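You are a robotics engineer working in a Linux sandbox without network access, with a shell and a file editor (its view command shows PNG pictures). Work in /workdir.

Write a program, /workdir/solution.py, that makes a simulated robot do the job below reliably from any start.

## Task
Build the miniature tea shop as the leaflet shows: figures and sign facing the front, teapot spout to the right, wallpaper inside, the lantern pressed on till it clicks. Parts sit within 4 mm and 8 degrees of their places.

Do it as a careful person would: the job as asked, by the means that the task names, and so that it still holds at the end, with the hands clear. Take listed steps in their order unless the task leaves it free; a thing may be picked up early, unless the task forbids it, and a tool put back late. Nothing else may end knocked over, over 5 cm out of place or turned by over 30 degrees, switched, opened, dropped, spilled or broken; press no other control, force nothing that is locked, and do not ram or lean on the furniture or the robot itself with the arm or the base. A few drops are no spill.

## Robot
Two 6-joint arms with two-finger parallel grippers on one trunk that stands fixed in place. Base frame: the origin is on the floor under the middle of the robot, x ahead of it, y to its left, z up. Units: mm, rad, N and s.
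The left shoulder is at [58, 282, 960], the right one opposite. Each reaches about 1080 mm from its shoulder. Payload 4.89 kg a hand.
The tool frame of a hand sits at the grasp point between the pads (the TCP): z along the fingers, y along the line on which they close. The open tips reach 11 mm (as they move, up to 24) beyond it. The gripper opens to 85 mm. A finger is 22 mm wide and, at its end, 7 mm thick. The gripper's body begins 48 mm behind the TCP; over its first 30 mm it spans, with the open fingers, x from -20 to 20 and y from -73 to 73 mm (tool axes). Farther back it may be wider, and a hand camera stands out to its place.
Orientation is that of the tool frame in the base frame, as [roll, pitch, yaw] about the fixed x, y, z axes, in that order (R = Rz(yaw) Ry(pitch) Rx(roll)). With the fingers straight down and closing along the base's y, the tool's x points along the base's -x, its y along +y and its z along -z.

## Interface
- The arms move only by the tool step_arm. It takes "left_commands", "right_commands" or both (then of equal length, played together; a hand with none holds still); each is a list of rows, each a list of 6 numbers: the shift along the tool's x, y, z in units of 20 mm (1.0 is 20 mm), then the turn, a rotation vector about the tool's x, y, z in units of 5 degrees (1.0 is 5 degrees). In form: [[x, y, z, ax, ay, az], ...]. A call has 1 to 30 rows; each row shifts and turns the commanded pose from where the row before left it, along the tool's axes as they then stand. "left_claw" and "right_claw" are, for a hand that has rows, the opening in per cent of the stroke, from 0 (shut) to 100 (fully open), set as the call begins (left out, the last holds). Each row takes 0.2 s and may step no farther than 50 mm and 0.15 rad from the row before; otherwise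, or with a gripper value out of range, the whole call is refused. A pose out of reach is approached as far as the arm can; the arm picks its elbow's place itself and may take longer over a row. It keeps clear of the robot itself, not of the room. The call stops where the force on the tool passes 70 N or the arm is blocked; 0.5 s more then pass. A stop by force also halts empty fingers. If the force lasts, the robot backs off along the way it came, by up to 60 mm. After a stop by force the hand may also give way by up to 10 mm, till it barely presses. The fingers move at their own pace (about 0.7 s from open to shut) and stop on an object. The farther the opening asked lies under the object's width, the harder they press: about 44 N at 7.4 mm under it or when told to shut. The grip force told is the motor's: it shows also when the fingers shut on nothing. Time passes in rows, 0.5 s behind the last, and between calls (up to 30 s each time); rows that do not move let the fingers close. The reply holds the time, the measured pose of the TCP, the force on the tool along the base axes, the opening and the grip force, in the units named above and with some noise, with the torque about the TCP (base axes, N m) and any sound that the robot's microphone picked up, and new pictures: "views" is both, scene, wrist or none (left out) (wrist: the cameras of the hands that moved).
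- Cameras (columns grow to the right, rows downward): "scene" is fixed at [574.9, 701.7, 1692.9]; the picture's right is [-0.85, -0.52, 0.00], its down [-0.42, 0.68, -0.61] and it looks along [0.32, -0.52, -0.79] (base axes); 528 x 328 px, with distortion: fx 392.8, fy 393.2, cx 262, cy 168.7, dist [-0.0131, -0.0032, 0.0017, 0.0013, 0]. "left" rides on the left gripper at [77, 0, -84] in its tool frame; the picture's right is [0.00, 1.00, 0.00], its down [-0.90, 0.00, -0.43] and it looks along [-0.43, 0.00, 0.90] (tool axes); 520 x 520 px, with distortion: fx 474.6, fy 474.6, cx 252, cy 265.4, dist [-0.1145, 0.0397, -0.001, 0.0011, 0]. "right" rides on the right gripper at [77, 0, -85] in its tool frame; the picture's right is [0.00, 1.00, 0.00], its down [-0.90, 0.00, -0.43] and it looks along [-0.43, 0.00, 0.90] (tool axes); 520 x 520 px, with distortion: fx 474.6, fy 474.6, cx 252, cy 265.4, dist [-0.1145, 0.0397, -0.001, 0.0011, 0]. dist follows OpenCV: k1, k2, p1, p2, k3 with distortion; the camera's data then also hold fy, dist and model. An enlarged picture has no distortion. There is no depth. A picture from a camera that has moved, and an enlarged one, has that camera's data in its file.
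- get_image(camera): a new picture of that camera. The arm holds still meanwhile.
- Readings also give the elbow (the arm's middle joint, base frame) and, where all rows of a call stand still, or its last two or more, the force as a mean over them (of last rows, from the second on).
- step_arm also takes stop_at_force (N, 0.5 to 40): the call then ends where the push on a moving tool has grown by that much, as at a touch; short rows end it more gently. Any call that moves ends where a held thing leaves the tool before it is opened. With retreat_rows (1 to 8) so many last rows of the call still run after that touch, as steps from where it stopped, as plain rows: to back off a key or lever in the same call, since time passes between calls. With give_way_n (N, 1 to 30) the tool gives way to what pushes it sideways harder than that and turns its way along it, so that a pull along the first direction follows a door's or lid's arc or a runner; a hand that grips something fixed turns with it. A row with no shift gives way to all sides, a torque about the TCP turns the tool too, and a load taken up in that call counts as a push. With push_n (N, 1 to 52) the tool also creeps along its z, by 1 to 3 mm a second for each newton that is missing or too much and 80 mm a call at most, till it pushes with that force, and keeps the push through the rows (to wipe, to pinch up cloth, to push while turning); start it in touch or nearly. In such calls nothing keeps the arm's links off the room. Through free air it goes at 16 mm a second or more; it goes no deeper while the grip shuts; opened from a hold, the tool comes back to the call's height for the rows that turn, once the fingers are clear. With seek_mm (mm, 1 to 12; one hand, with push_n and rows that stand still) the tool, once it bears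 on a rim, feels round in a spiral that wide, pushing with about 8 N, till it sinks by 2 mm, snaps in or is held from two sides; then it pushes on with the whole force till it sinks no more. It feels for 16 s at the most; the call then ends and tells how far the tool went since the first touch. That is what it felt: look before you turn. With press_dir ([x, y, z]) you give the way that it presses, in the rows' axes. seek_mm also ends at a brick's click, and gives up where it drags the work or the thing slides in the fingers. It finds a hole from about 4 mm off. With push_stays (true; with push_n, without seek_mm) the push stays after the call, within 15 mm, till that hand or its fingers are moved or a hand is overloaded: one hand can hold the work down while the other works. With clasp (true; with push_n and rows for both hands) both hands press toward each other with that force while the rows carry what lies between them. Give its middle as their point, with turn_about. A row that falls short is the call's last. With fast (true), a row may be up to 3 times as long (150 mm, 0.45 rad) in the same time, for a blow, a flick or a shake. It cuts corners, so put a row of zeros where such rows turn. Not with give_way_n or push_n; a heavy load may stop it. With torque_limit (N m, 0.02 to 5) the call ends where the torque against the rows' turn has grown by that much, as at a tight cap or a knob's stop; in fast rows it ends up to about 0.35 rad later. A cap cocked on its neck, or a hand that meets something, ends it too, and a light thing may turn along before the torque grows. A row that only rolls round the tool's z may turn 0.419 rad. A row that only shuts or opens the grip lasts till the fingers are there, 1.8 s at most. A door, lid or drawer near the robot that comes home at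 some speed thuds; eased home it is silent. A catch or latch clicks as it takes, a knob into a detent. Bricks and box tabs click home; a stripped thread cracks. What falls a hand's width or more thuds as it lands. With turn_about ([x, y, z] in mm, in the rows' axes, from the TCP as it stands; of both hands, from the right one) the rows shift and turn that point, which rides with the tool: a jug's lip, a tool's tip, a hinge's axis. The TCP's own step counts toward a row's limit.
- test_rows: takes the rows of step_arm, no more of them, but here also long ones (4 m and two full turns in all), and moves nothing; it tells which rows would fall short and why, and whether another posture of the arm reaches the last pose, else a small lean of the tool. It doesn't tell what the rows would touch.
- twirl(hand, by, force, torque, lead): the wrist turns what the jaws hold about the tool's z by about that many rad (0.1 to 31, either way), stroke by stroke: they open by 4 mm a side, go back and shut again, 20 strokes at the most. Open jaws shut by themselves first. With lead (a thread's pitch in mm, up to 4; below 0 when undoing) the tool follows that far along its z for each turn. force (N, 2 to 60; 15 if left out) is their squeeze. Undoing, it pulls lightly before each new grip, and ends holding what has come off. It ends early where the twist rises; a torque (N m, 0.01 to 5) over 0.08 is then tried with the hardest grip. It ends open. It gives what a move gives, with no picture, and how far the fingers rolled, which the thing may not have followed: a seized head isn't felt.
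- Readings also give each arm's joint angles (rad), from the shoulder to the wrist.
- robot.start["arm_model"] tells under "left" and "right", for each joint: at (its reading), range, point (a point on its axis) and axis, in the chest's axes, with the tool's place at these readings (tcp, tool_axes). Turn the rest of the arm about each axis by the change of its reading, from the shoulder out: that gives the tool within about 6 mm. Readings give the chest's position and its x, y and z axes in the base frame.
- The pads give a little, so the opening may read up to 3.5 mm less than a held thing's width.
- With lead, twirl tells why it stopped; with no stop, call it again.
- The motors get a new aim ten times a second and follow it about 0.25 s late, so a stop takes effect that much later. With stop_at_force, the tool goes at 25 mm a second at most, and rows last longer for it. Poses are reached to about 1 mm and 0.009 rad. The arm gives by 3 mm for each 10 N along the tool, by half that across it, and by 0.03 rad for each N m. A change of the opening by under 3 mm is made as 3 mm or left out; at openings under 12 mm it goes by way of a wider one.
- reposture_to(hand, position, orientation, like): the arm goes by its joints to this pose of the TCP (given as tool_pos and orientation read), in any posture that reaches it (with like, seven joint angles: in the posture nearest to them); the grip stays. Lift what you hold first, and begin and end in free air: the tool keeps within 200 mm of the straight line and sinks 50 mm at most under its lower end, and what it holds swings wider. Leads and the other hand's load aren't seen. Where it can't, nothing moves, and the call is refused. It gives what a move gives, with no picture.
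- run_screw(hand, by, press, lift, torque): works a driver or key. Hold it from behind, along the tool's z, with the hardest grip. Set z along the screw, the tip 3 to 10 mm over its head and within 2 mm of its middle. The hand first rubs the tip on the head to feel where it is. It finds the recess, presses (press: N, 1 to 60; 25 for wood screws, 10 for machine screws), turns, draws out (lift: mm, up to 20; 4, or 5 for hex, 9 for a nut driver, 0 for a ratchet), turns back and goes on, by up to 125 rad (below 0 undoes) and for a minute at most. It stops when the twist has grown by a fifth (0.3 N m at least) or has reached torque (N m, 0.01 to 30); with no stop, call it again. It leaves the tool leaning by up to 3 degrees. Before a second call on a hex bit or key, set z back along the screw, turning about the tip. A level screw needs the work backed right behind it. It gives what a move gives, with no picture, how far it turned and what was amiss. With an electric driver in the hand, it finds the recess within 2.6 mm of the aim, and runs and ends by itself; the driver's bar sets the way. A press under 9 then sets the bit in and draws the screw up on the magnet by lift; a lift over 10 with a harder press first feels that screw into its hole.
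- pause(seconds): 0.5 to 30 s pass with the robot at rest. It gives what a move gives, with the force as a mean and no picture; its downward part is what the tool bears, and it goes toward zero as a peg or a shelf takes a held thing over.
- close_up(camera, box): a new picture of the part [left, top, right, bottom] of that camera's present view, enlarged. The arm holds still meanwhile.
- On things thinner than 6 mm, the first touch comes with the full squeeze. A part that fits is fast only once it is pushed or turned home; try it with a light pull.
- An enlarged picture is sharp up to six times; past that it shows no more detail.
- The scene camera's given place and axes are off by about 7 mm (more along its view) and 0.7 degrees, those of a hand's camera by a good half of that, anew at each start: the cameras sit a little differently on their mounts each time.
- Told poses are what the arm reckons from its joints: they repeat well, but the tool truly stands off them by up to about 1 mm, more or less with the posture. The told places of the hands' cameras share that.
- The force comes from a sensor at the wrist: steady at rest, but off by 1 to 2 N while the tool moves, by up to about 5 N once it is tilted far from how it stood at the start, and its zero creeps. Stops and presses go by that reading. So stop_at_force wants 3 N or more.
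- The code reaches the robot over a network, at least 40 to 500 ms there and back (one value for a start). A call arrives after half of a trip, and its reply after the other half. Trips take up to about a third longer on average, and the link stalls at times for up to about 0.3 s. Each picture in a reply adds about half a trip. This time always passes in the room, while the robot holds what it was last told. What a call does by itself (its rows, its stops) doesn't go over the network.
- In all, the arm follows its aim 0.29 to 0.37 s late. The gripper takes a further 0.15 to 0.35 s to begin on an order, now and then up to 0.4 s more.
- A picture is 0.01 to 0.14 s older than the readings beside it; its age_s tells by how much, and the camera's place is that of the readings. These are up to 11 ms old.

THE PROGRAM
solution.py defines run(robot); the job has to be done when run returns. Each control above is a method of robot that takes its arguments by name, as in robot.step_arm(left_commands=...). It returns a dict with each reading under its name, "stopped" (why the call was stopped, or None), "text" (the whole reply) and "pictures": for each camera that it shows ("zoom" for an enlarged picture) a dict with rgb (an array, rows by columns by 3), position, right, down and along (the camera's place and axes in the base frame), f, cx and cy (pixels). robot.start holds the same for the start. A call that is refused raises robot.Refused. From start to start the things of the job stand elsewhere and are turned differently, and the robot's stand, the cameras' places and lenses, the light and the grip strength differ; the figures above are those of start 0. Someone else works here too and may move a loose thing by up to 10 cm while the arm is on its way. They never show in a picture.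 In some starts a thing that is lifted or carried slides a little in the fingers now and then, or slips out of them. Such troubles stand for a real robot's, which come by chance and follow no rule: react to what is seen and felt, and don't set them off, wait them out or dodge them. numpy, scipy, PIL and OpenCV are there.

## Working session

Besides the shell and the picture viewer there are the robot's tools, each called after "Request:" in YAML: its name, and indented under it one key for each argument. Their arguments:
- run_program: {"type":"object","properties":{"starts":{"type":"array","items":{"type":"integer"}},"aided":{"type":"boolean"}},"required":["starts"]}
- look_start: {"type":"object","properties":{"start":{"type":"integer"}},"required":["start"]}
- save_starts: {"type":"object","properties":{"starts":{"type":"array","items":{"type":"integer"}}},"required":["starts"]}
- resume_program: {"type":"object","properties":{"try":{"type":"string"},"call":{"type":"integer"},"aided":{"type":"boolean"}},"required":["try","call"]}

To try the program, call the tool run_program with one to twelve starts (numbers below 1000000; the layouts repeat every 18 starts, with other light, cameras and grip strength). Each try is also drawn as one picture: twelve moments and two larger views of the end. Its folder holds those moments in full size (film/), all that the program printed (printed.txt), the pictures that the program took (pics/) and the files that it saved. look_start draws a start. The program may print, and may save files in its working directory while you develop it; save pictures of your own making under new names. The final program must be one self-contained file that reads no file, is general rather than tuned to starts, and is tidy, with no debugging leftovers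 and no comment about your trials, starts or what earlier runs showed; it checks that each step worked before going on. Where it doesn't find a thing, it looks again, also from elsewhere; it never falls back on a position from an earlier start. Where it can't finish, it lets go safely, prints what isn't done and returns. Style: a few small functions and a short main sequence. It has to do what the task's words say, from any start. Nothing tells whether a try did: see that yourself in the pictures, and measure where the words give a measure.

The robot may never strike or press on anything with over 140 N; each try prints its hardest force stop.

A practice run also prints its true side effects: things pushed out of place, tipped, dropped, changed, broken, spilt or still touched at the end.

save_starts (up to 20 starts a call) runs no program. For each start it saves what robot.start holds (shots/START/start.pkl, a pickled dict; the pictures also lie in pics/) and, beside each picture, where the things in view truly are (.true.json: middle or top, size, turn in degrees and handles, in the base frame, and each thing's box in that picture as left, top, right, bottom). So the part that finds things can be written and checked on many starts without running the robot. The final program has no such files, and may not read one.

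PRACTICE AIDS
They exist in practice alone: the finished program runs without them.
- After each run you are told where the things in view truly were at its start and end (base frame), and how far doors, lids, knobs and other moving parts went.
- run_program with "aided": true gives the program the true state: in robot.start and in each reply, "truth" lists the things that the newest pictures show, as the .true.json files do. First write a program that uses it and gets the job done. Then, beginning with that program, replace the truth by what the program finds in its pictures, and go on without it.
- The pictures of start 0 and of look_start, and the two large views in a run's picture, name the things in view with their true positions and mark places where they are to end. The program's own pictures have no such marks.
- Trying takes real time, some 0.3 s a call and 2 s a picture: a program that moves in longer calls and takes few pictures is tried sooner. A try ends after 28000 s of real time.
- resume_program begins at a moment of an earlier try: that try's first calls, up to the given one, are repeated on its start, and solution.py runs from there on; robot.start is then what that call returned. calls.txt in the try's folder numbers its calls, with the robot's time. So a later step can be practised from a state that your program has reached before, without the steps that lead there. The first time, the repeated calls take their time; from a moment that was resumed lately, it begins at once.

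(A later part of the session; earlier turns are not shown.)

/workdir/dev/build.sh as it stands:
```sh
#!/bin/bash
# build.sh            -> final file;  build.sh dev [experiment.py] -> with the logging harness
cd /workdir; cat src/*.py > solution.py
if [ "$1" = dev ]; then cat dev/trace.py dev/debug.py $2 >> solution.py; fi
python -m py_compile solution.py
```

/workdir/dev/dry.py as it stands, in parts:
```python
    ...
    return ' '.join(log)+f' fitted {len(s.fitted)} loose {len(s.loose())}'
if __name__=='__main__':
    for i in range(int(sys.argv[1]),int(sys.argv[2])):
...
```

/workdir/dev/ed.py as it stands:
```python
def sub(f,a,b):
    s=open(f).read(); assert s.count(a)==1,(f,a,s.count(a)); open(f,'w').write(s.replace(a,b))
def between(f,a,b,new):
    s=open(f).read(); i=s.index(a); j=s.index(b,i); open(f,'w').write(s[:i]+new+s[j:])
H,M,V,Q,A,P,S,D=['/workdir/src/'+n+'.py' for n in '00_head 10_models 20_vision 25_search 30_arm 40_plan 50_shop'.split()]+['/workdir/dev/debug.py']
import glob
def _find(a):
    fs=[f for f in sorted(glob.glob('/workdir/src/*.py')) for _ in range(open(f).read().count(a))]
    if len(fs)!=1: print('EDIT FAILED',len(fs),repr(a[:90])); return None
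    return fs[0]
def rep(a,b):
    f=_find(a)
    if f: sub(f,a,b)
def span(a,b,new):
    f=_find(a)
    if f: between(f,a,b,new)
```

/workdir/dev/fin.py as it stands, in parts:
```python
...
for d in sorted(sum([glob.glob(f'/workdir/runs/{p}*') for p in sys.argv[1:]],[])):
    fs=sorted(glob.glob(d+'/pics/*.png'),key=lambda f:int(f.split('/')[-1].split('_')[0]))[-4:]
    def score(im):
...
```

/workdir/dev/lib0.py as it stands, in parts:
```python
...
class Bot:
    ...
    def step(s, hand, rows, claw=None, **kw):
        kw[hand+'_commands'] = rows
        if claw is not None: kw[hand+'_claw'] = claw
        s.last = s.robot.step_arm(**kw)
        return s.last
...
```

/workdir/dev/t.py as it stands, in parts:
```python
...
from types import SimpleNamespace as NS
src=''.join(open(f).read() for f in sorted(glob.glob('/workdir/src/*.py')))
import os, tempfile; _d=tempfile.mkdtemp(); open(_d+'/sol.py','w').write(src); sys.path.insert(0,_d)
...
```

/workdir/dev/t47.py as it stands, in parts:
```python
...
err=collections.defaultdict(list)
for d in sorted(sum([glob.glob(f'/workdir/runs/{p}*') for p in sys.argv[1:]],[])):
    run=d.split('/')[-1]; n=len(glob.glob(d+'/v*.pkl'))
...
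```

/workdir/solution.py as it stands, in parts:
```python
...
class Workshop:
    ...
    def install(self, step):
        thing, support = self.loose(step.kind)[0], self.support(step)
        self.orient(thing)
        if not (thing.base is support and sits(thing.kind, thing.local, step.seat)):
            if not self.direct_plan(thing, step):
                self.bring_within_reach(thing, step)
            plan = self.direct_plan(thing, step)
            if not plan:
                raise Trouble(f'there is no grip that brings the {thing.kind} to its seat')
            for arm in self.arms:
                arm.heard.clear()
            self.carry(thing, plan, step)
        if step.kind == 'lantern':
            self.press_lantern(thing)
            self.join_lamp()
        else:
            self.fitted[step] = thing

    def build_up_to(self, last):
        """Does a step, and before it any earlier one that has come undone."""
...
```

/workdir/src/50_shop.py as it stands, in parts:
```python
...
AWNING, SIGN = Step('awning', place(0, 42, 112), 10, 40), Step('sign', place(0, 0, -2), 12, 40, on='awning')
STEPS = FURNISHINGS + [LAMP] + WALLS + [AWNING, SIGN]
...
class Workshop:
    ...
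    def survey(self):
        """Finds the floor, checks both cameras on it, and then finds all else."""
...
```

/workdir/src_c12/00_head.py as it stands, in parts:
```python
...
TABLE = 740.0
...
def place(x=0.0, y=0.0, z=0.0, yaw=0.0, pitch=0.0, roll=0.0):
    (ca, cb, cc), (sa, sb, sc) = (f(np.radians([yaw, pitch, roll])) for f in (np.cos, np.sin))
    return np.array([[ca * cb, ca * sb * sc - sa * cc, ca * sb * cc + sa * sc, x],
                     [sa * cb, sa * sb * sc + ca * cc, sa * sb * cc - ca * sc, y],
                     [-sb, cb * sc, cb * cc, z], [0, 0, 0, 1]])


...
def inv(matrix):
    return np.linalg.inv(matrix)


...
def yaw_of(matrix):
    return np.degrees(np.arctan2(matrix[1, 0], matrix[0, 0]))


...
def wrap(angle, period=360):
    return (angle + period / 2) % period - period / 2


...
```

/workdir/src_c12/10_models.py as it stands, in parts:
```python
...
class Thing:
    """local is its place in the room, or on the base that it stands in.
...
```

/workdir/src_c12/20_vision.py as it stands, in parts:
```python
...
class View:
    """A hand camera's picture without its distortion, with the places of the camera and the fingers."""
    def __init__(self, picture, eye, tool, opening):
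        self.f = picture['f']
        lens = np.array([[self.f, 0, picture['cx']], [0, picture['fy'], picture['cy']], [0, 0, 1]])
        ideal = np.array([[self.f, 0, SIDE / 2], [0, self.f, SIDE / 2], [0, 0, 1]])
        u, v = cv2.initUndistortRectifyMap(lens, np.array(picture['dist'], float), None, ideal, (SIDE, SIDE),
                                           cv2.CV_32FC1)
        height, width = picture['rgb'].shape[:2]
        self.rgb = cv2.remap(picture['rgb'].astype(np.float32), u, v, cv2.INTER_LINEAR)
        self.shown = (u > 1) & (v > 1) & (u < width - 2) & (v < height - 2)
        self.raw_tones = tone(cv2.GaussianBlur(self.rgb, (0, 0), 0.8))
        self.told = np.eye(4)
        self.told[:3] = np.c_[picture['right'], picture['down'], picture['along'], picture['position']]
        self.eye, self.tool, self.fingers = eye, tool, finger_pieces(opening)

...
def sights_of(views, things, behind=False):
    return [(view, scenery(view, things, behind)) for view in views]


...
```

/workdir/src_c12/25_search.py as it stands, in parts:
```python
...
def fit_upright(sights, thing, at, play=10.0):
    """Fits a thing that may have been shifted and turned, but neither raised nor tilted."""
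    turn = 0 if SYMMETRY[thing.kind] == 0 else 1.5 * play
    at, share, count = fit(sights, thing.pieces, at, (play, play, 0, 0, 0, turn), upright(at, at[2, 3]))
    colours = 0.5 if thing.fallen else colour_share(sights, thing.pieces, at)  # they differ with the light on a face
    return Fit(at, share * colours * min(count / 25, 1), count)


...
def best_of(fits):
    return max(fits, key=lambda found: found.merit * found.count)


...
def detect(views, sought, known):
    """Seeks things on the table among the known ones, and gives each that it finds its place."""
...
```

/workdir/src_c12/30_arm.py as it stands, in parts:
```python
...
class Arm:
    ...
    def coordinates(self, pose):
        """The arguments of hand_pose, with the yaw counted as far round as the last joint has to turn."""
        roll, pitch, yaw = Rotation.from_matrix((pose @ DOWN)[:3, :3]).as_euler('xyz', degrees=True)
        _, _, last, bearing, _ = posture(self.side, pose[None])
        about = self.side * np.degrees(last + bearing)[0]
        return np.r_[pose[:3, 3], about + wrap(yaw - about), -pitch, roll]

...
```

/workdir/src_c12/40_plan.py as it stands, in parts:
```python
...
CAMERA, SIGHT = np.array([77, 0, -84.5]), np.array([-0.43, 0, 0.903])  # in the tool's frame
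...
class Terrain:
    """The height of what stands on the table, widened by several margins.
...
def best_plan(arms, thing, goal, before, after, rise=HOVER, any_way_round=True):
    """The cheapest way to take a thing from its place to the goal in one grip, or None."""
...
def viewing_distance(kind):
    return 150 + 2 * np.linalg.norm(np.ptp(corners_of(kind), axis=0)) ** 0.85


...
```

```bash
cd /workdir/dev; cat > t48.py <<'E'
# t48.py RUN... : replay the survey and the sign's last study of finished runs; saves tmp/face/<run>.pkl
import sys,glob,json,pickle,os,warnings; warnings.simplefilter('ignore')
exec(''.join(open(f).read() for f in sorted(glob.glob('/workdir/src/*.py'))))
CT=np.eye(4); CT[:3]=np.c_[(0,1,0),(-.903,0,-.43),(-.43,0,.903),CAMERA]
def load(f,eye):
    p=json.load(open(f[:-3]+'json')); p['rgb']=cv2.imread(f)[...,::-1].copy()
    told=np.eye(4); told[:3]=np.c_[p['right'],p['down'],p['along'],p['position']]
    v=View(p,eye,told@inv(CT),85); v.file=f; return v
def files(d): return [f for f in sorted(glob.glob(d+'/pics/*.png'),key=lambda f:int(f.split('/')[-1].split('_')[0])) if '/000_' not in f]
def hand(f): return 'left' if 'left' in f.split('/')[-1] else 'right'
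if __name__=='__main__':
  os.makedirs('/workdir/tmp/face',exist_ok=True)
  for d in sorted(sum([glob.glob(f'/workdir/runs/{p}*') for p in sys.argv[1:]],[])):
    class R: start=pickle.load(open('/workdir/shots/247/start.pkl','rb'))
    shop=Workshop(R); fs=files(d); q={h:[f for f in fs if hand(f)==h] for h in ('left','right')}
    Workshop.travel=lambda *a,**k:None
    Arm.look=lambda arm:load(q[arm.name].pop(0),arm.eye)
    got={}; far=fit_any_way_round
    def spy(sights,thing,*places):
        r=far(sights,thing,*places)
        if thing.base:
            got['views']=[v for v,_ in sights]
            fits=[best_of(fit_upright(sights,thing,places[0]@place(yaw=t)@place(s)) for s in (0,-12,12)) for t in (0,180)]
            got.setdefault('m',[]).append('/'.join(f'{f.merit*f.count:.0f}' for f in fits))
        return r
    fit_any_way_round=spy
    try: shop.survey()
    except Exception as e: print(d,'ERR',repr(e)); continue
    finally: fit_any_way_round=far
    eyes={a.name:a.eye for a in shop.arms}
    out=dict(eyes={h:(e.mount,e.cast) for h,e in eyes.items()},survey=[v.file for v in got['views']],things=[(t.kind,t.at) for t in shop.things if not t.base])
    last=[load(f,eyes[hand(f)]) for f in fs[-8:]]
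    aims=[v.told[:3,3]+380*v.told[:3,2] for v in last]
    chk=[v for v,a in zip(last,aims) if np.linalg.norm(a-aims[-1])<12]; st=last[:8-len(chk)][-3:]
    st=[v for v in st if hand(v.file)==hand(st[-1].file)]
    s=np.mean([v.told[:3,3]+viewing_distance('sign')*v.told[:3,2] for v in st],0); m=np.mean(aims[-len(chk):],0)
    at=place(*m[:2],TABLE+22,np.degrees(np.arctan2(*(s-m)[1::-1]))-90)
    fl=Thing('floor',at); parts=[Thing(x.kind,x.seat,fl) for x in STEPS[:-1] if x.kind!='lamp']; sign=Thing('sign',SIGN.seat,parts[-1])
    for _ in range(3): fl.at=fit_upright(sights_of(chk,[fl,sign]+parts[:-1]),parts[-1],parts[-1].at).at@inv(AWNING.seat)
    sights=sights_of(st,[fl]+parts)
    fits=[best_of(fit_upright(sights,sign,sign.at@place(yaw=t)@place(s)) for s in (0,-12,12)) for t in (0,180)]
    out.update(floor=fl.at,study=[v.file for v in st],check=[v.file for v in chk])
    pickle.dump(out,open('/workdir/tmp/face/'+d.split('/')[-1]+'.pkl','wb'))
    print(d[-12:],got['m'],'end',len(st),len(chk),'/'.join(f'{f.merit*f.count:.0f}' for f in fits),flush=True)
E
(python t48.py 042 > /tmp/o1 2>&1 &) ; timeout 570 python t48.py 039 > /tmp/o2 2>&1; cat /tmp/o1 /tmp/o2
```

```text
042_start246 ['1195/266', '281/36', '296/59', '80/19'] end 3 4 121/42
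042_start247 ['1104/308', '315/33', '459/44', '98/36'] end 3 4 63/199
042_start248 ['1069/232', '268/25', '423/49', '63/28'] end 3 4 168/55
042_start249 ['702/138', '155/18', '185/35', '50/15'] end 3 4 125/54
042_start250 ['1282/291', '287/41', '357/53', '87/25'] end 3 4 105/50
042_start251 ['1204/282', '238/27', '315/45', '41/8'] end 3 4 89/40
042_start258 ['789/171', '392/36', '525/50', '106/39'] end 3 4 168/71
042_start259 ['1197/242', '266/36', '274/62', '73/24'] end 3 4 165/54
039_start228 ['784/188', '282/40', '248/35', '83/13'] end 3 4 193/86
039_start229 ['793/223', '259/34', '304/26', '93/30'] end 3 4 144/66
039_start230 ['1211/255', '323/32', '453/55', '71/23'] end 3 4 170/50
039_start231 ['798/174', '254/31', '280/38', '80/25'] end 3 4 86/50
039_start232 ['1371/299', '272/32', '351/55', '72/16'] end 3 4 86/43
039_start233 ['1164/284', '294/36', '365/48', '60/15'] end 3 4 140/60
039_start234 ['1091/223', '286/23', '331/48', '65/14'] end 3 1 0/0
039_start235 ['1177/214', '446/49', '340/31', '72/24'] end 3 4 100/49
```

```bash
cd /workdir; pkill -f t48.py; sed -n 1003,1312p solution.py
```

```text
@dataclass
class Plan:
    """Who takes a thing how, and where it goes; grip is the tool's place in the thing's frame."""
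    cost: float
    arm: Arm
    width: float
    grip: np.ndarray
    goal: np.ndarray
    endwise: bool = False

    def away(self, pose, distance):
        """A tool's place drawn away from the thing: upward, or if endwise along the fingers."""
        return pose @ place(z=-distance) if self.endwise else backed(pose, distance)


@lru_cache(None)
def grips(kind):
    """For each hold of a kind: its width, and the tool's places in the thing's frame with their costs."""
    result = []
    for hold in HOLDS[kind]:
        tip, poses, costs = tip_reach(hold.width), [], []
        for spot, yaw, tilt in product(hold.spots, hold.yaws, TILTS):
            pose = hand_pose(*spot, hold.z, yaw, tilt) @ place(-np.clip(tilt / 5, -6, 6), 0, hold.depth - tip)
            poses.append(raised(pose, max(0, hold.lowest - apply(pose, [(-11, 0, tip), (11, 0, tip)])[:, 2].min())))
            costs.append(hold.cost + abs(spot[0]) / 60 + (tilt / 32) ** 2 + 0.3 * (tilt > 0))
        result.append((hold.width, np.array(poses), np.array(costs)))
    return result


def crust(xs, ys, zs, step):
    """Points on the faces of a box."""
    grid = np.array(list(product(*(np.linspace(*ends, int(abs(ends[1] - ends[0]) / step) + 2)
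                                   for ends in (xs, ys, zs)))))
    return grid[np.isin(grid[:, 0], xs) | np.isin(grid[:, 2], zs[1:])]


@lru_cache(None)
def hand_points(opening):
    """Points on the fingers, the gripper, its camera and the wrist, in the tool's frame."""
    half, tip = opening / 2, tip_reach(opening)
    finger = np.vstack([crust((-11, 11), (half, half + 7), (tip - 37, tip), 6),
                        crust((-7, 7), (half + 10, half + 13), (tip - 37, tip - 6), 7),
                        crust((-14, 14), (half, half + 32), (tip - 52, tip - 41), 8),
                        crust((-14, 14), (half + 24, half + 44), (-78, tip - 56), 9)])
    return np.vstack([finger, finger * (1, -1, 1), crust((-20, 20), (-40, 40), (-100, -48), 10),
                      crust((-54, -29), (-18, 18), (-122, -85), 10), crust((62, 100), (-24, 24), (-119, -83), 10),
                      *(ring(radius, z, count=20) for radius, z in ((40, -103), (42, -135), (48, -170), (75, -242)))])


def footprint(thing):
    return outline_of(apply(thing.at, corners_of(thing.kind))[:, :2])


def foot_of(kind):
    """The ends of a thing's foot, or its middle if it is round."""
    half = 0 if SYMMETRY[kind] == 0 else corners_of(kind)[:, 0].max()
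    return np.array([(-half, 0, 0), (half, 0, 0)])


def footprint_shift(thing, goal):
    """How far a thing's corners are from where they would be at the goal."""
    return np.linalg.norm(apply(thing.at, corners_of(thing.kind)) - apply(goal, corners_of(thing.kind)), axis=1).max()


def stages(start, goal, count):
    """Level places from start to goal."""
    turn = wrap(yaw_of(goal) - yaw_of(start))
    return [place(*part * (goal - start)[:2, 3]) @ start @ place(yaw=part * turn) for part in np.linspace(0, 1, count)]


def swept(slab, goal, margin):
    return outline_of(*(footprint(Thing(slab.kind, at)) for at in stages(slab.at, goal, 4)), margin=margin)


def outline_of(*polygons, margin=0.0):
    """The convex outline around the polygons."""
    points = np.vstack(polygons)[:, None] + ring(margin, 0, count=12 if margin else 1)[:, :2]
    return cv2.convexHull(points.reshape(-1, 2).astype(np.float32))[:, 0]


def overlap(a, b):
    return cv2.intersectConvexConvex(a, b)[0] > 0


def distance_to(polygon, point):
    """Negative inside."""
    return -cv2.pointPolygonTest(polygon, (float(point[0]), float(point[1])), True)


@lru_cache(None)
def cage(kind):
    """Points on the edges of the box round a kind of thing."""
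    ends = np.array([corners_of(kind).min(0), corners_of(kind).max(0)])
    grid = np.array(list(product(*(np.linspace(a, b, int((b - a) / 8) + 2) for a, b in ends.T))))
    return grid[(grid[:, None] == ends).sum((1, 2)) >= 2]


class Terrain:
    """The height of what stands on the table, widened by several margins.

    If wary, it allows for a loose part anywhere, and for a leaflet that stands well forward.
    """
    MARGINS = (1, 2, 4, 14)

    def __init__(self, things, wary=False):
        self.corner = np.array(ROOM)[:, 0]
        heights = np.full(np.ptp(ROOM, axis=1)[::-1], TABLE, np.float32)
        heights += (2.5 * (np.arange(*ROOM[0]) - (1040 if wary else 1115))).clip(0, 280)  # the leaflet
        bodies = [apply(thing.at, piece.points) for thing in things for piece in thing.pieces if not piece.normal]
        for points in sorted(bodies, key=lambda points: points[:, 2].max()):
            hull = cv2.convexHull(np.round((points[:, :2] - self.corner) * 16).astype(np.int32))
            cv2.fillConvexPoly(heights, hull, float(points[:, 2].max()), shift=4)
        heights = heights.clip(TABLE + 75 * wary)
        self.maps = [cv2.dilate(heights, cv2.getStructuringElement(cv2.MORPH_ELLIPSE, (2 * margin + 1,) * 2))
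                     for margin in self.MARGINS]

    def heights(self, spots):
        x, y = (np.clip(spots[..., i] - low + 0.5, 0, high - low - 1).astype(int) for i, (low, high) in enumerate(ROOM))
        return np.array([heights[y, x] for heights in self.maps])

    def depths(self, poses, points, arm=None):
        """For each margin and pose: how deep the points, or the arm that bears them, dip into the terrain."""
        if len(poses) > BATCH:
            return np.hstack([self.depths(batch, points, arm) for batch in batches(poses)])
        spots = points @ poses[:, :3, :3].transpose(0, 2, 1) + poses[:, None, :3, 3]
        depths = (self.heights(spots) - spots[..., 2]).max(2)
        if arm:
            spots = underside(arm.side, poses)
            depths = np.maximum(depths, (self.heights(spots)[-1] - spots[..., 2]).max(1))
        return depths

    def costs(self, arm, poses, openings, rise=HOVER):
        """The cost of each tool pose: infinite where the arm does not reach or the hand has no room."""
        costs = np.full(len(poses), np.inf)
        able = arm.reaches(poses, 3, 3.01) & arm.reaches(raised(poses, rise), 3, 3.01)
        if able.any():
            tight = self.depths(poses[able], np.vstack([hand_points(opening) for opening in openings]), arm) > -1
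            spare, _, roll, _, _ = posture(arm.side, raised(poses[able], rise))
            strain = (30 - spare).clip(0) / 40 + (8 - spare).clip(0) + 15 * (np.abs(roll) - 2.9).clip(0)
            costs[able] = np.where(tight[0], np.inf, 1.5 * tight[1] + 0.7 * tight[2] + strain)
        return costs


def best_plan(arms, thing, goal, before, after, rise=HOVER, any_way_round=True):
    """The cheapest way to take a thing from its place to the goal in one grip, or None."""
    plans, symmetry = [], SYMMETRY[thing.kind] if any_way_round else 360
    for arm, (width, poses, costs) in product(arms, grips(thing.kind)):
        taking = costs + before.costs(arm, thing.at @ poses, (width + 12,))
        if np.isinf(taking).all():
            continue
        goals = [goal, goal @ place(yaw=180)] if symmetry == 180 else [goal]
        for end in goals:
            putting = after.costs(arm, end @ poses, (width, width + 8), rise)
            partners = np.arange(len(poses))
            if symmetry == 0:
                alike = np.abs(poses[:, None, 2] - poses[None, :, 2]).max(2) < 1e-6
                partners = np.where(alike, putting, np.inf).argmin(1)
                putting = np.where(alike, putting, np.inf).min(1)
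            best = np.argmin(taking + putting)
            plans.append(Plan((taking + putting)[best], arm, width, poses[best],
                              end @ poses[partners[best]] @ inv(poses[best])))
    return min((plan for plan in plans if plan.cost < np.inf), key=lambda plan: plan.cost, default=None)


def reach_cost(arm, kind, *places):
    """The cost of the best grip that serves at and over all these places of a thing, by the arm's reach alone."""
    best = np.inf
    for _, poses, costs in grips(kind):
        able = [arm.reaches(raised(at @ poses, rise), 18, 2.8) for at in places for rise in (0, HOVER)]
        best = min(best, costs[np.all(able, 0)].min(initial=np.inf))
    return best


def viewing_distance(kind):
    return 150 + 2 * np.linalg.norm(np.ptp(corners_of(kind), axis=0)) ** 0.85


def viewpoint(arm, target, distance, yaws, tilts, terrain):
    """The first pose with these tilts and yaws from which the arm's camera looks at the target, or None."""
    aim = place(*-(CAMERA + distance * SIGHT))
    poses = np.array([hand_pose(*target, yaw, tilt) @ aim for tilt in tilts for yaw in yaws])
    able = arm.reaches(poses, 15, 2.92) & (terrain.depths(poses, hand_points(60), arm)[-1] < -15)
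    return poses[able.argmax()] if able.any() else None


# ---------------------------------------------------------------- picking up what has fallen

BOXES = {'dresser': (52, 24, 73), 'counter': (110, 30, 31), 'long wall': (260, 8, 126), 'short wall': (68, 8, 126),
         'sign': (90, 5, 44), 'awning': (276, 52, 10)}
SLOTS = {'long wall': [(0, 60)], 'short wall': [(-60, 60), (0, 60), (60, 60), (-70, 0), (70, 0)],
         'sign': [(-70, 0), (70, 0), (0, 60), (0, -60)]}
SECOND_HOLDS = {'table': [(28, 5)], 'lamp post': [(11, 45)], 'lamp': [(11, 45)],
                'rabbit': [(30, 9)], 'cat': [(30, 9)], 'frog': [(30, 9)]}
LYING = (place(pitch=90), place(pitch=-90), place(roll=90), place(roll=-90))


@lru_cache(None)
def free_grips(kind):
    """Like grips, but from all round the thing."""
    pairs = [(width, [(0, 0, z)], [place(yaw=yaw) for yaw in range(0, 180, 10)], list(product((0, -7, 7), (7, 3.5))))
             for width, z in [(HOLDS[kind][0].width, HOLDS[kind][0].z)] + SECOND_HOLDS.get(kind, [])]
    if kind in BOXES:
        pairs, size = [], np.array(BOXES[kind])
        for axis, frame in enumerate((place(yaw=90), place(), place(roll=90))):
            offsets = (size / 2 - 14).clip(0) * (np.arange(3) != axis)
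            spots = sorted(set(product(*np.outer(offsets, (-1, 0, 1)) + [[0], [0], [size[2] / 2]])))
            if size[axis] < 75:
                pairs.append((size[axis], spots, [frame], [(0, z) for z in (14, 9, *np.arange(6, -11, -0.8))]))
    result = []
    for width, spots, frames, tips in pairs:
        turns = np.array([frame @ hand_pose(0, 0, 0, yaw, tilt) for frame in frames for yaw in ALONG
                          for tilt in range(0, 360, 15)])
        poses = np.vstack([place(*spot) @ turns @ place(x, 0, z - tip_reach(width)) for spot in spots for x, z in tips])
        costs = [np.linalg.norm(spot - middle_of(kind)) / 100 + abs(x) / 10 for spot in spots for x, _ in tips]
        costs = np.repeat(costs, len(turns)) + np.hstack([contact_costs(kind, few, width) for few in batches(poses)])
        result.append((width, poses[costs < np.inf], costs[costs < np.inf]))
    return result


def contact_costs(kind, poses, width):
    """The less of a thing the pads touch the higher; infinite where it would meet another part of the hand."""
    points, _, _, area = skin(kind, 6000)
    x, y, z = ((points - poses[:, None, :3, 3]) @ poses[:, :3, :3]).transpose(2, 0, 1)
    behind = tip_reach(width) - z
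    inside = (np.abs(x) < 11) & (behind > 0)
    touched = area * np.minimum(*((inside & (side * y > width / 2 - 1.5)).sum(1) for side in (-1, 1)))
    clash = (behind > np.where(np.abs(x) < 24, 45, 90)) & (np.abs(x) < 105) | inside & (np.abs(y) > width / 2 + 1.5)
    return np.where(clash.any(1) | (touched < 12), np.inf, 80 / touched.clip(1))


def slant_costs(poses):
    """The hand should point down, with its camera on the upper side and its pads upright."""
    camera, roll, down = poses[:, 2, 0], poses[:, 2, 1], -poses[:, 2, 2]
    costs = np.where(camera > 0, 2, 4) * camera ** 2 + 4 * roll ** 2
    return np.where(down > 0.1, costs + 20 * (0.45 - down).clip(0), np.inf)


def endwise_costs(terrain, arm, poses, openings):
    return np.max([terrain.costs(arm, poses @ place(z=-back), openings, HOVER - back)
                   for back in (0, HOVER / 2, HOVER)], 0)


def pickups(arms, thing, terrain):
    """For each arm and width: the grips that it has room for on a fallen thing, and their costs."""
    result = []
    for arm, (width, poses, costs) in product(arms, free_grips(thing.kind)):
        costs = costs + slant_costs(thing.at @ poses)
        able = costs < np.inf
        costs[able] += endwise_costs(terrain, arm, thing.at @ poses[able], (width, width + 12))
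        result.append((arm, width, poses[costs < np.inf], costs[costs < np.inf]))
    return result


def turning_plan(options, goals, terrain):
    """The cheapest way to put a thing at one of the goals, which have the same side up, by the pickups; or None."""
    plans = []
    for arm, width, poses, costs in options if len(goals) else []:
        costs = costs + slant_costs(goals[0] @ poses) + 199 * np.abs((goals[0] @ poses)[:, 2, 1])
        chosen = [i for i in np.argsort(costs)[:40] if costs[i] < 20]
        for rank, goal in enumerate(goals if chosen else []):
            total = costs[chosen] + endwise_costs(terrain, arm, goal @ poses[chosen], (width, width + 8))
            plans.append(Plan(total.min() + rank / len(goals), arm, width, poses[chosen][total.argmin()], goal, True))
    return min((plan for plan in plans if plan.cost < np.inf), key=lambda plan: plan.cost, default=None)


def shoves(thing, frame, terrain):
    """The hand's places behind a thing to push it along the frame's x, and the shifts that it has room for."""
    turns = np.array([hand_pose(0, 0, 0, yaw, tilt) @ place(z=-tip_reach(0))
                      for yaw in range(0, 360, 15) for tilt in TILTS])
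    turns[:, 2, 3] += 2 + 11 * np.abs(turns[:, 2, 0])
    x, y, z = apply(inv(frame) @ thing.at, skin(thing.kind, 6000)[0]).T
    rear = x[np.abs(y) < 8].min()
    height = max(TABLE, z[(np.abs(y) < 8) & (x < rear + 4)].min())
    shifts = np.array([frame @ place(distance) @ inv(frame) for distance in range(0, 211, 10)])
    depths, ahead = terrain.depths(shifts @ thing.at, cage(thing.kind))[0], (shifts @ frame)[:, 0, 3]
    free = (depths < max(depths[0], 0) + 2) & (ahead >= min(ahead[0], AREA[0][0] + 120))
    return frame @ place(rear - 22, 0, height) @ turns, shifts[np.cumprod(free) > 0]


def shoving_plan(arms, thing, others):
    """The arm, its place to begin at and the shift that push a fallen thing toward where it can be picked up."""
    before, terrain, best = Terrain(others + [thing]), Terrain(others), (np.inf, None)
    x, y, _ = thing.at[:3, np.abs(thing.at[2, :3]).argmin()]
    for bearing in range(0, 360, 30):
        starts, shifts = shoves(thing, place(*thing.middle[:2], 0, bearing + np.degrees(np.arctan2(y, x))), terrain)
        costs = [[before.costs(arm, starts, (0,)) for arm in arms]]
        costs += [[terrain.costs(arm, shift @ starts, (0,)) for arm in arms] for shift in shifts[1:]]
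        costs = np.maximum.accumulate(costs) + slant_costs(starts)
        farthest = np.isfinite(costs).any((1, 2)).sum() - 1
        for aim in range(3, len(shifts), 2) if farthest > 1 else []:
            end = min(aim, farthest)
            cost = costs[end].min() + aim / 10 + aim - end
            if cost < best[0]:
                options = pickups(arms, Thing(thing.kind, shifts[aim] @ thing.at), terrain)
                cost += min(costs.min(initial=np.inf) for *_, costs in options)
            if cost < best[0]:
                side, start = np.unravel_index(costs[end].argmin(), costs[end].shape)
                best = (cost, (arms[side], starts[start], shifts[end]))
    if not best[1]:
        raise Trouble(f'there is no way to get at the {thing.kind}')
    return best[1]


def resting(kind, attitude):
    """A thing in that attitude, set on the origin."""
    corners = apply(attitude, corners_of(kind))
    return place(*-(corners.min(0) + corners.max(0))[:2] / 2, -corners[:, 2].min()) @ attitude
```

```bash
cd /workdir; for d in runs/041_* runs/036_* runs/035_*; do echo $d $(grep -h "seize awning" $d/log.txt | tail -1 | cut -d' ' -f2-) $(grep -h "seize sign" $d/log.txt | tail -1 | sed 's/.*->//') $(grep -h "seize long wall" $d/log.txt | tail -1 | sed 's/.*->//'); done | cut -c1-220
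```

```text
runs/041_start240 seize awning(715.0,296.8,740.0,89.7) Plan(0.0 left w52 yaw0 tilt0 x-0 ->(804.5,22.2,874.0,-169.6)) (804.7,21.2,872.0,-169.7)) (811.7,-17.6,748.0,-169.7))
runs/041_start241 seize awning(701.8,377.2,740.0,72.4) Plan(0.0 left w52 yaw0 tilt0 x-0 ->(779.0,77.2,874.0,-88.8)) (779.0,77.1,872.0,-88.6)) (819.4,77.5,748.0,-88.8))
runs/041_start242 seize awning(716.7,382.0,740.0,83.3) Plan(0.0 left w52 yaw0 tilt0 x-0 ->(787.4,77.0,874.0,-87.8)) (786.1,77.8,872.0,-87.6)) (826.8,78.5,748.0,-87.7))
runs/041_start243 seize awning(719.8,423.2,740.0,89.8) Plan(0.0 left w52 yaw0 tilt0 x-0 ->(803.8,7.9,874.0,-91.4)) (804.1,7.9,872.0,-91.1)) (843.9,7.1,748.0,-91.3))
runs/041_start244 seize awning(732.9,351.8,740.0,90.1) Plan(0.0 left w52 yaw0 tilt0 x-0 ->(796.4,22.3,874.0,-177.1)) (796.4,22.3,872.0,-177.0)) (798.7,-17.5,748.0,-177.1))
runs/041_start245 seize awning(673.3,394.5,740.0,91.9) Plan(0.0 left w52 yaw0 tilt0 x-0 ->(836.8,94.9,874.0,-91.0)) (837.0,94.4,872.0,-90.9)) (876.9,93.9,748.0,-91.0))
runs/041_start252 seize awning(689.2,404.0,740.0,44.7) Plan(0.0 left w52 yaw0 tilt0 x-0 ->(797.7,139.7,874.0,-101.5)) (798.2,140.0,872.0,-101.4)) (836.7,131.7,748.0,-101.6))
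runs/041_start253 seize awning(728.7,274.2,740.0,75.1) Plan(0.0 left w52 yaw0 tilt0 x-0 ->(795.9,-38.6,874.0,-86.9)) (795.7,-38.4,872.0,-86.9)) (835.7,-36.4,748.0,-86.8))
runs/041_start254 seize awning(733.1,456.4,740.0,72.6) Plan(0.0 left w52 yaw0 tilt0 x-0 ->(781.2,132.5,874.0,-1.7)) (781.2,133.3,872.0,-1.7)) (784.1,172.4,748.0,-1.9))
runs/041_start255 seize awning(695.2,343.1,740.0,89.7) Plan(0.0 left w52 yaw0 tilt0 x-0 ->(871.7,136.2,874.0,-90.5)) (871.7,136.3,872.0,-90.5)) (911.3,135.0,748.0,-90.7))
runs/041_start256 seize awning(699.4,414.9,740.0,62.4) Plan(0.0 left w52 yaw0 tilt0 x-0 ->(763.4,118.7,874.0,-86.8)) (764.1,118.7,872.0,-86.8)) (804.0,120.7,748.0,-87.0))
runs/041_start257 seize awning(699.3,335.1,740.0,73.0) Plan(0.0 left w52 yaw0 tilt0 x-0 ->(804.8,34.0,874.0,-89.2)) (803.9,32.8,872.0,-89.3)) (844.5,33.5,748.0,-89.3))
runs/036_start204 seize awning(711.0,163.3,752.4,10.8) Plan(2.9 right w52 yaw0 tilt0 x-124 ->(710.0,250.0,740.0,0.0))
runs/036_start205 seize awning(685.3,350.8,740.0,59.5) Plan(0.0 left w52 yaw0 tilt0 x-0 ->(779.1,74.6,874.0,-89.7)) (779.0,73.8,872.0,-89.8)) (820.0,76.9,748.0,-88.7))
runs/036_start206 seize awning(717.6,381.0,740.0,82.9) Plan(0.0 left w52 yaw0 tilt0 x-0 ->(784.8,77.6,874.0,-88.2)) (785.3,77.6,872.0,-88.3)) (824.7,79.2,748.0,-88.3))
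runs/036_start207 seize awning(720.2,419.0,740.0,90.2) Plan(0.0 left w52 yaw0 tilt0 x-0 ->(794.5,-8.7,874.0,-91.0)) (794.7,-8.4,872.0,-91.0)) (834.2,-9.2,748.0,-90.9))
runs/036_start208 seize awning(734.7,413.2,740.0,89.6) Plan(0.0 left w52 yaw0 tilt0 x-0 ->(797.2,22.2,874.0,-177.0)) (798.5,21.9,872.0,-177.0)) (800.6,-17.7,748.0,-177.0))
runs/036_start209 seize awning(673.7,394.2,740.0,91.9) Plan(0.0 left w52 yaw0 tilt0 x-0 ->(835.0,120.3,874.0,-77.2)) (835.0,119.6,872.0,-77.1)) (873.8,129.3,748.0,-77.1))
runs/036_start210 seize awning(677.4,347.3,740.0,89.5) Plan(0.0 left w52 yaw0 tilt0 x-0 ->(812.4,29.9,874.0,-160.4)) (812.4,29.8,872.0,-160.4)) (822.2,-8.8,748.0,-162.0))
runs/036_start211 seize awning(679.9,425.6,740.0,83.7) Plan(0.0 left w52 yaw0 tilt0 x-0 ->(829.0,86.3,874.0,-85.5)) (829.0,86.7,872.0,-85.6)) (868.7,89.7,748.0,-85.6))
runs/036_start212 seize awning(752.5,531.4,740.0,77.5) Plan(0.0 left w52 yaw0 tilt0 x-0 ->(747.2,61.2,874.0,95.6)) (747.2,61.3,872.0,95.6)) (707.1,56.6,748.0,95.6))
runs/036_start213 seize awning(673.6,352.2,740.0,89.9) Plan(0.0 left w52 yaw0 tilt0 x-0 ->(867.2,113.4,874.0,-88.7)) (867.4,113.3,872.0,-88.6)) (907.6,114.0,748.0,-88.7))
runs/036_start214 seize awning(703.2,402.8,740.0,71.0) Plan(0.0 left w52 yaw0 tilt0 x-0 ->(770.3,141.8,874.0,-0.8)) (770.0,142.0,872.0,-0.8)) (770.9,181.8,748.0,-0.9))
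runs/036_start215 seize awning(709.1,345.9,740.0,96.4) Plan(0.0 left w52 yaw0 tilt0 x-0 ->(757.3,106.0,874.0,1.9)) (756.8,106.2,872.0,1.9)) (756.2,147.7,748.0,1.2))
runs/035_start192 seize awning(677.2,348.1,740.0,89.6) Plan(0.0 left w52 yaw0 tilt0 x-0 ->(809.9,15.9,874.0,-162.1)) (810.0,16.2,872.0,-162.1)) (822.1,-22.0,748.0,-162.0))
runs/035_start193 seize awning(680.4,424.7,740.0,83.6) Plan(0.0 left w52 yaw0 tilt0 x-0 ->(828.5,87.9,874.0,-85.3)) (828.9,87.0,872.0,-85.4)) (868.8,90.8,748.0,-85.5))
runs/035_start194 seize awning(753.3,530.3,740.0,77.5) Plan(0.0 left w52 yaw0 tilt0 x-0 ->(737.2,60.9,874.0,95.9)) (737.4,60.8,872.0,95.9)) (696.9,57.5,748.0,95.3))
runs/035_start195 seize awning(736.5,461.2,740.0,92.1) Plan(0.0 left w52 yaw0 tilt0 x-0 ->(838.3,133.1,874.0,-75.2)) (839.0,133.4,872.0,-75.3)) (876.7,145.1,748.0,-75.0))
runs/035_start196 seize awning(704.0,403.4,740.0,71.0) Plan(0.0 left w52 yaw0 tilt0 x-0 ->(771.3,143.2,874.0,-0.5)) (771.3,143.2,872.0,-0.5)) (771.8,183.5,748.0,-0.6))
runs/035_start197 seize awning(709.7,345.2,740.0,96.2) Plan(0.0 left w52 yaw0 tilt0 x-0 ->(754.4,74.7,874.0,-13.9)) (754.3,74.4,872.0,-13.9)) (763.5,113.7,748.0,-14.1))
runs/035_start198 seize awning(689.2,401.2,740.0,45.1) Plan(0.0 left w52 yaw0 tilt0 x-0 ->(796.8,151.4,874.0,-101.4)) (797.0,151.2,872.0,-101.3)) (836.3,143.3,748.0,-101.4))
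runs/035_start199 seize awning(728.4,274.0,740.0,74.9) Plan(0.0 left w52 yaw0 tilt0 x-0 ->(796.2,-39.4,874.0,-86.9)) (796.3,-39.5,872.0,-86.9)) (836.1,-37.7,748.0,-87.0))
runs/035_start200 seize awning(733.2,456.0,740.0,72.5) Plan(0.0 left w52 yaw0 tilt0 x-0 ->(793.9,132.9,874.0,-2.5)) (793.7,133.0,872.0,-2.6)) (795.7,172.6,748.0,-2.6))
runs/035_start201 seize awning(694.8,342.6,740.0,89.8) Plan(0.0 left w52 yaw0 tilt0 x-0 ->(870.2,134.1,874.0,-89.8)) (870.3,134.4,872.0,-89.8)) (910.4,133.4,748.0,-90.1))
runs/035_start202 seize awning(699.7,415.0,740.0,62.3) Plan(0.0 left w52 yaw0 tilt0 x-0 ->(765.7,123.5,874.0,-86.2)) (765.8,123.5,872.0,-86.3)) (805.0,125.7,748.0,-86.6))
runs/035_start203 seize awning(698.9,335.1,740.0,72.8) Plan(0.0 left w52 yaw0 tilt0 x-0 ->(784.4,47.5,874.0,-89.4)) (784.5,47.8,872.0,-89.5)) (824.4,48.2,748.0,-89.3))
```

```bash
cd /workdir/dev; cat > t49.py <<'E'
# how often the awning's goal comes out turned round, with the awning at random places
from t48 import *
class R: start=pickle.load(open('/workdir/shots/247/start.pkl','rb'))
shop=Workshop(R); T=Terrain([]); rnd=np.random.default_rng(0); goal=place(787,84,762,-86)@AWNING.seat
n=f=z=0
for i in range(150):
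    p=best_plan(shop.arms,Thing('awning',place(rnd.uniform(620,800),rnd.uniform(280,560),TABLE,rnd.uniform(0,180))),goal,T,T,40)
    if p: n+=1; z+=p.cost>0; f+=abs(wrap(yaw_of(p.goal)-yaw_of(goal)))>90
print(n,'plans;',z,'with a cost;',f,'turned round')
E
python t49.py
python - <<'E'
import glob,json,numpy as np
for s in (247,249,250):
    fs=sorted(glob.glob(f'/workdir/runs/042_start{s}/pics/*.json'),key=lambda f:int(f.split('/')[-1].split('_')[0]))[3:]
    p0=np.array(json.load(open(fs[0]))['position'])
    print(s,[[g.split('/')[-1][:-5] for g in fs[max(i-4,0):i]] for i,f in enumerate(fs) if np.linalg.norm(json.load(open(f))['position']-p0)<8])
E
```

```text
150 plans; 3 with a cost; 0 turned round
247 [[], ['514_left', '516_left', '518_left', '521_left'], ['683_left', '685_left', '687_left', '689_left']]
249 [[], ['072_left', '075_left', '077_left', '080_left'], ['141_left', '155_left', '158_left', '160_left'], ['650_left', '653_left', '655_left', '657_left'], ['742_left', '744_left', '748_left', '755_left'], ['823_left', '827_left', '835_left', '839_left']]
250 [[], ['560_left', '562_left', '564_left', '566_left'], ['640_left', '646_left', '657_left', '662_right']]
```

```bash
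cd /workdir; ls runs/042_start247/pics | grep png | sort -n | sed -n '/^683/,$p' | tr '\n' ' '; python - <<'E'
import cv2,numpy as np,glob
def fs(s,a,b): return [f for f in sorted(glob.glob(f'runs/042_start{s}/pics/*.png')) if a<=int(f.split('/')[-1].split('_')[0])<=b]
ims=[]
for f in fs(247,687,689)+fs(247,703,748)[::1][-10:]+fs(250,640,662):
    im=cv2.resize(cv2.imread(f),(300,300),interpolation=cv2.INTER_AREA); cv2.putText(im,f[14:17]+' '+f.split('/')[-1],(3,14),0,.5,(0,255,255),1); ims.append(im)
while len(ims)%4: ims.append(ims[0]*0)
cv2.imwrite('tmp/a.png',np.vstack([np.hstack(ims[i:i+4]) for i in range(0,len(ims),4)]))
E
```

```text
683_left.png 685_left.png 687_left.png 689_left.png 694_right.png 696_right.png 699_right.png 702_left.png 704_left.png 707_left.png 710_left.png 712_left.png 714_left.png 716_left.png 720_left.png 722_left.png 724_left.png 726_left.png 733_left.png 737_left.png 746_left.png 748_left.png 750_left.png 753_left.png 761_left.png 766_left.png 768_right.png 770_right.png 781_left.png 783_left.png 785_left.png 788_left.png 790_left.png 792_left.png 794_left.png 
```

View /workdir/tmp/a.png

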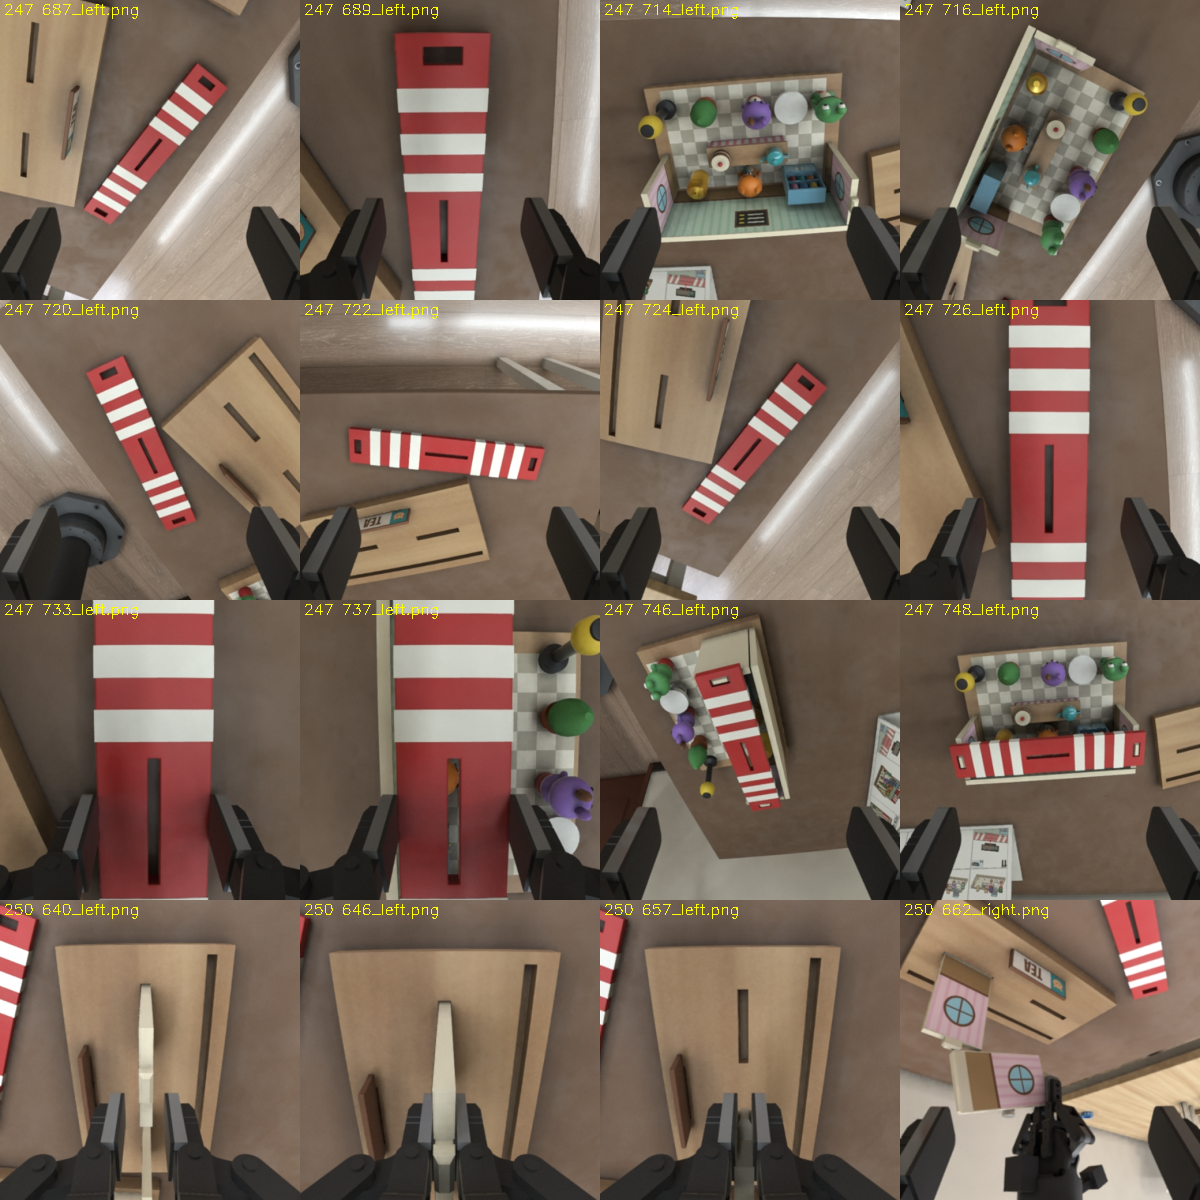

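```bash
cd /workdir/dev; cat > t49.py <<'E'
# how often the awning's goal comes out turned round, with the awning about where it lay in 042_start247
from t48 import *
class R: start=pickle.load(open('/workdir/shots/247/start.pkl','rb'))
shop=Workshop(R); c=pickle.load(open('/workdir/tmp/face/042_start247.pkl','rb')); rnd=np.random.default_rng(0)
shop.left.eye.mount,shop.left.eye.cast=c['eyes']['left']
vs=[load(f'/workdir/runs/042_start247/pics/{n}_left.png',shop.left.eye) for n in (720,722,724)]
rack=Thing('rack',dict(c['things'])['rack']); rack.at=fit_upright(sights_of(vs,[]),rack,rack.at).at
fl=Thing('floor',c['floor']); others=[fl,rack,Thing('sign',place(0,-60,-12),rack)]+[Thing(x.kind,x.seat,fl) for x in STEPS[:-2]]
aw=Thing('awning'); detect(vs,[aw],others); print(aw.at[:3,3],yaw_of(aw.at)); goal=fl.at@AWNING.seat
out=[]
for i in range(40):
    a=Thing('awning',aw.at@place(*rnd.normal(0,.5,2),0,rnd.normal(0,.2)))
    p=best_plan(shop.arms,a,goal,Terrain(others+[a]),Terrain(others),40)
    out.append((round(p.cost,2),int(abs(wrap(yaw_of(p.goal)-yaw_of(goal)))>90)))
print(out)
for n in (726,733,737,753,761,766): print(n,shop.left.coordinates(load(f'/workdir/runs/042_start247/pics/{n}_left.png',shop.left.eye).tool).round())
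E
python t49.py
```

```text
[698.05149557 521.74973376 740.        ] 83.68252553746547Traceback (most recent call last):
  File "/workdir/dev/t49.py", line 14, in <module>
    out.append((round(p.cost,2),int(abs(wrap(yaw_of(p.goal)-yaw_of(goal)))>90)))
                      ^^^^^^
AttributeError: 'NoneType' object has no attribute 'cost'
```

```bash
cd /workdir/dev; sed -i 's/    out.append((round/    out.append(p and (round/; s/round(p.cost,2)/float(round(p.cost,2))/' t49.py; python t49.py
```

```text
[698.05149557 521.74973376 740.        ] 83.68252553746547
[None, None, (2.2, 0), None, None, None, (2.2, 0), None, None, None, None, (2.2, 0), None, None, (3.92, 0), (2.2, 0), None, (2.2, 0), (2.2, 0), None, None, (2.2, 0), None, (2.2, 0), None, None, (2.2, 0), None, (2.2, 0), None, (2.2, 0), (2.2, 0), None, (2.2, 0), None, None, (2.2, 0), None, None, (2.2, 0)]
726 [697. 526. 824.  84. -20.   0.]
733 [699. 524. 764.  84. -20.   0.]
737 [828.  89. 934.  94. -20.   0.]
753 [795. 423. 852. -74.   0.   0.]
761 [794. 423. 792. -75.  -0.  -0.]
766 [828.  88. 949.  95.   0.   0.]
```

```bash
cd /workdir/dev; cat > /tmp/e.py <<'E'
from ed import *
rep("""        else:
            self.fitted[step] = thing
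""","""        else:
            thing.local = step.seat  # whichever way round the awning went on, its front is now the shop's
            self.fitted[step] = thing
""")
E
PYTHONPATH=. python /tmp/e.py; cd ..; bash dev/build.sh; diff solution.py tmp/solution_042.py; cp solution.py tmp/solution_043.py
cat dev/dry.py | head -50
```

```text
2022d2021
<             thing.local = step.seat  # whichever way round the awning went on, its front is now the shop's
from t import *
import t8
def rand_shop(seed):
    r=np.random.default_rng(seed); s=Workshop(t8.rob)
    def put(t,f,gap):
        for _ in range(3000):
            t.local=f()
            if np.linalg.norm(s.right.base-t.at[:2,3])>1030 and t.kind not in('floor','rack','awning'): continue
            if not any(overlap(outline_of(footprint(t),margin=gap),footprint(o)) for o in s.others(t) if not o.base): return
        raise Trouble('layout')
    put(s.floor,lambda:place(r.uniform(790,925),r.uniform(-45,160),762,-90+r.uniform(-5,5) if r.random()<.5 else r.uniform(-180,180)),0)
    put(s.rack,lambda:place(r.uniform(845,1000),r.uniform(265,515),762,r.uniform(-115,-68)),18)
    for t in s.things[2:]:
        if t.kind=='awning': put(t,lambda:place(r.uniform(660,760),r.uniform(330,540),740,90+r.uniform(-25,25)),20)
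    for t in s.things[2:]:
        if not t.known:
            fig=t.kind in('cat','frog','rabbit')
            put(t,lambda:place(r.uniform(645,800 if fig else 1085),r.uniform(-530,130),740,r.uniform(-180,180)),28)
    s.table=outline_of(*map(footprint,s.things)); return s
def dry(s):
    log=[]
    for a in s.arms: a.swing=max(a.swing,(s.table[:,1]*a.side).max()+225)
    def carry(thing,plan,step=None):
        sup=step and s.support(step); g=Rotation.from_matrix((plan.grip@DOWN)[:3,:3]).as_euler('xyz',degrees=True)
        if not step: log.append('r:'+thing.kind[:4])
        elif step.kind in SUNK or step is AWNING or plan.cost>2.5: log.append(f'{thing.kind[:2]}{plan.arm.name[0].upper()}{-g[1]:.0f}'+(f'c{plan.cost:.1f}' if plan.cost>2.5 else ''))
        if step and step.kind in SUNK:
            o=s.partner(plan.arm); at=raised(plan.goal,step.engage+22); mid=apply(at,corners_of(thing.kind).mean(0)/2); T=Terrain(s.others())
            n=[y for y in(-45,-10,-80) if viewpoint(o,mid,400,near([y*o.side],20),(35,28,42),T) is not None]
            if len(n)<3: log.append(f'aside{n}')
        thing.local,thing.base=(inv(sup.at)@plan.goal if step else plan.goal),sup
    def slide(slab,handle,goal):
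        if footprint_shift(slab,goal)<8: return
        lane=swept(slab,goal,10)
        for thing in s.loose():
            if not thing.base and overlap(footprint(thing),lane): carry(thing,s.relay_plan(thing,keep_off=[lane]))
        log.append('by:'+s.drawing_plan(slab,handle,goal)[0].kind[:4])
        log.append(f'{slab.kind}{(goal-slab.at)[:2,3].round().astype(int)}{wrap(yaw_of(goal)-yaw_of(slab.at)):.0f}'); slab.at=goal
    s.carry,s.slide=carry,slide; s.study=lambda t:None; s.survey=s.press_lantern=s.review=lambda *a:None
    s.check_shop=s.take_stock=lambda: 0; s.attempt=lambda f,*a: f(*a); inst=s.install; s.install=lambda st: s.loose(st.kind) and inst(st)
    log.append(f'F{s.floor.at[0,3]:.0f},{s.floor.at[1,3]:.0f},{yaw_of(s.floor.at):.0f}')
    try: build(s)
    except Trouble as e: log.append('!!!! '+str(e))
    return ' '.join(log)+f' fitted {len(s.fitted)} loose {len(s.loose())}'
if __name__=='__main__':
    for i in range(int(sys.argv[1]),int(sys.argv[2])):
        t0=time.time()
        try: s=t8.shop_of(i) if i<18 else rand_shop(i)
        except Trouble: continue
        print(i,dry(s),f'{time.time()-t0:.0f}s',flush=True)
```

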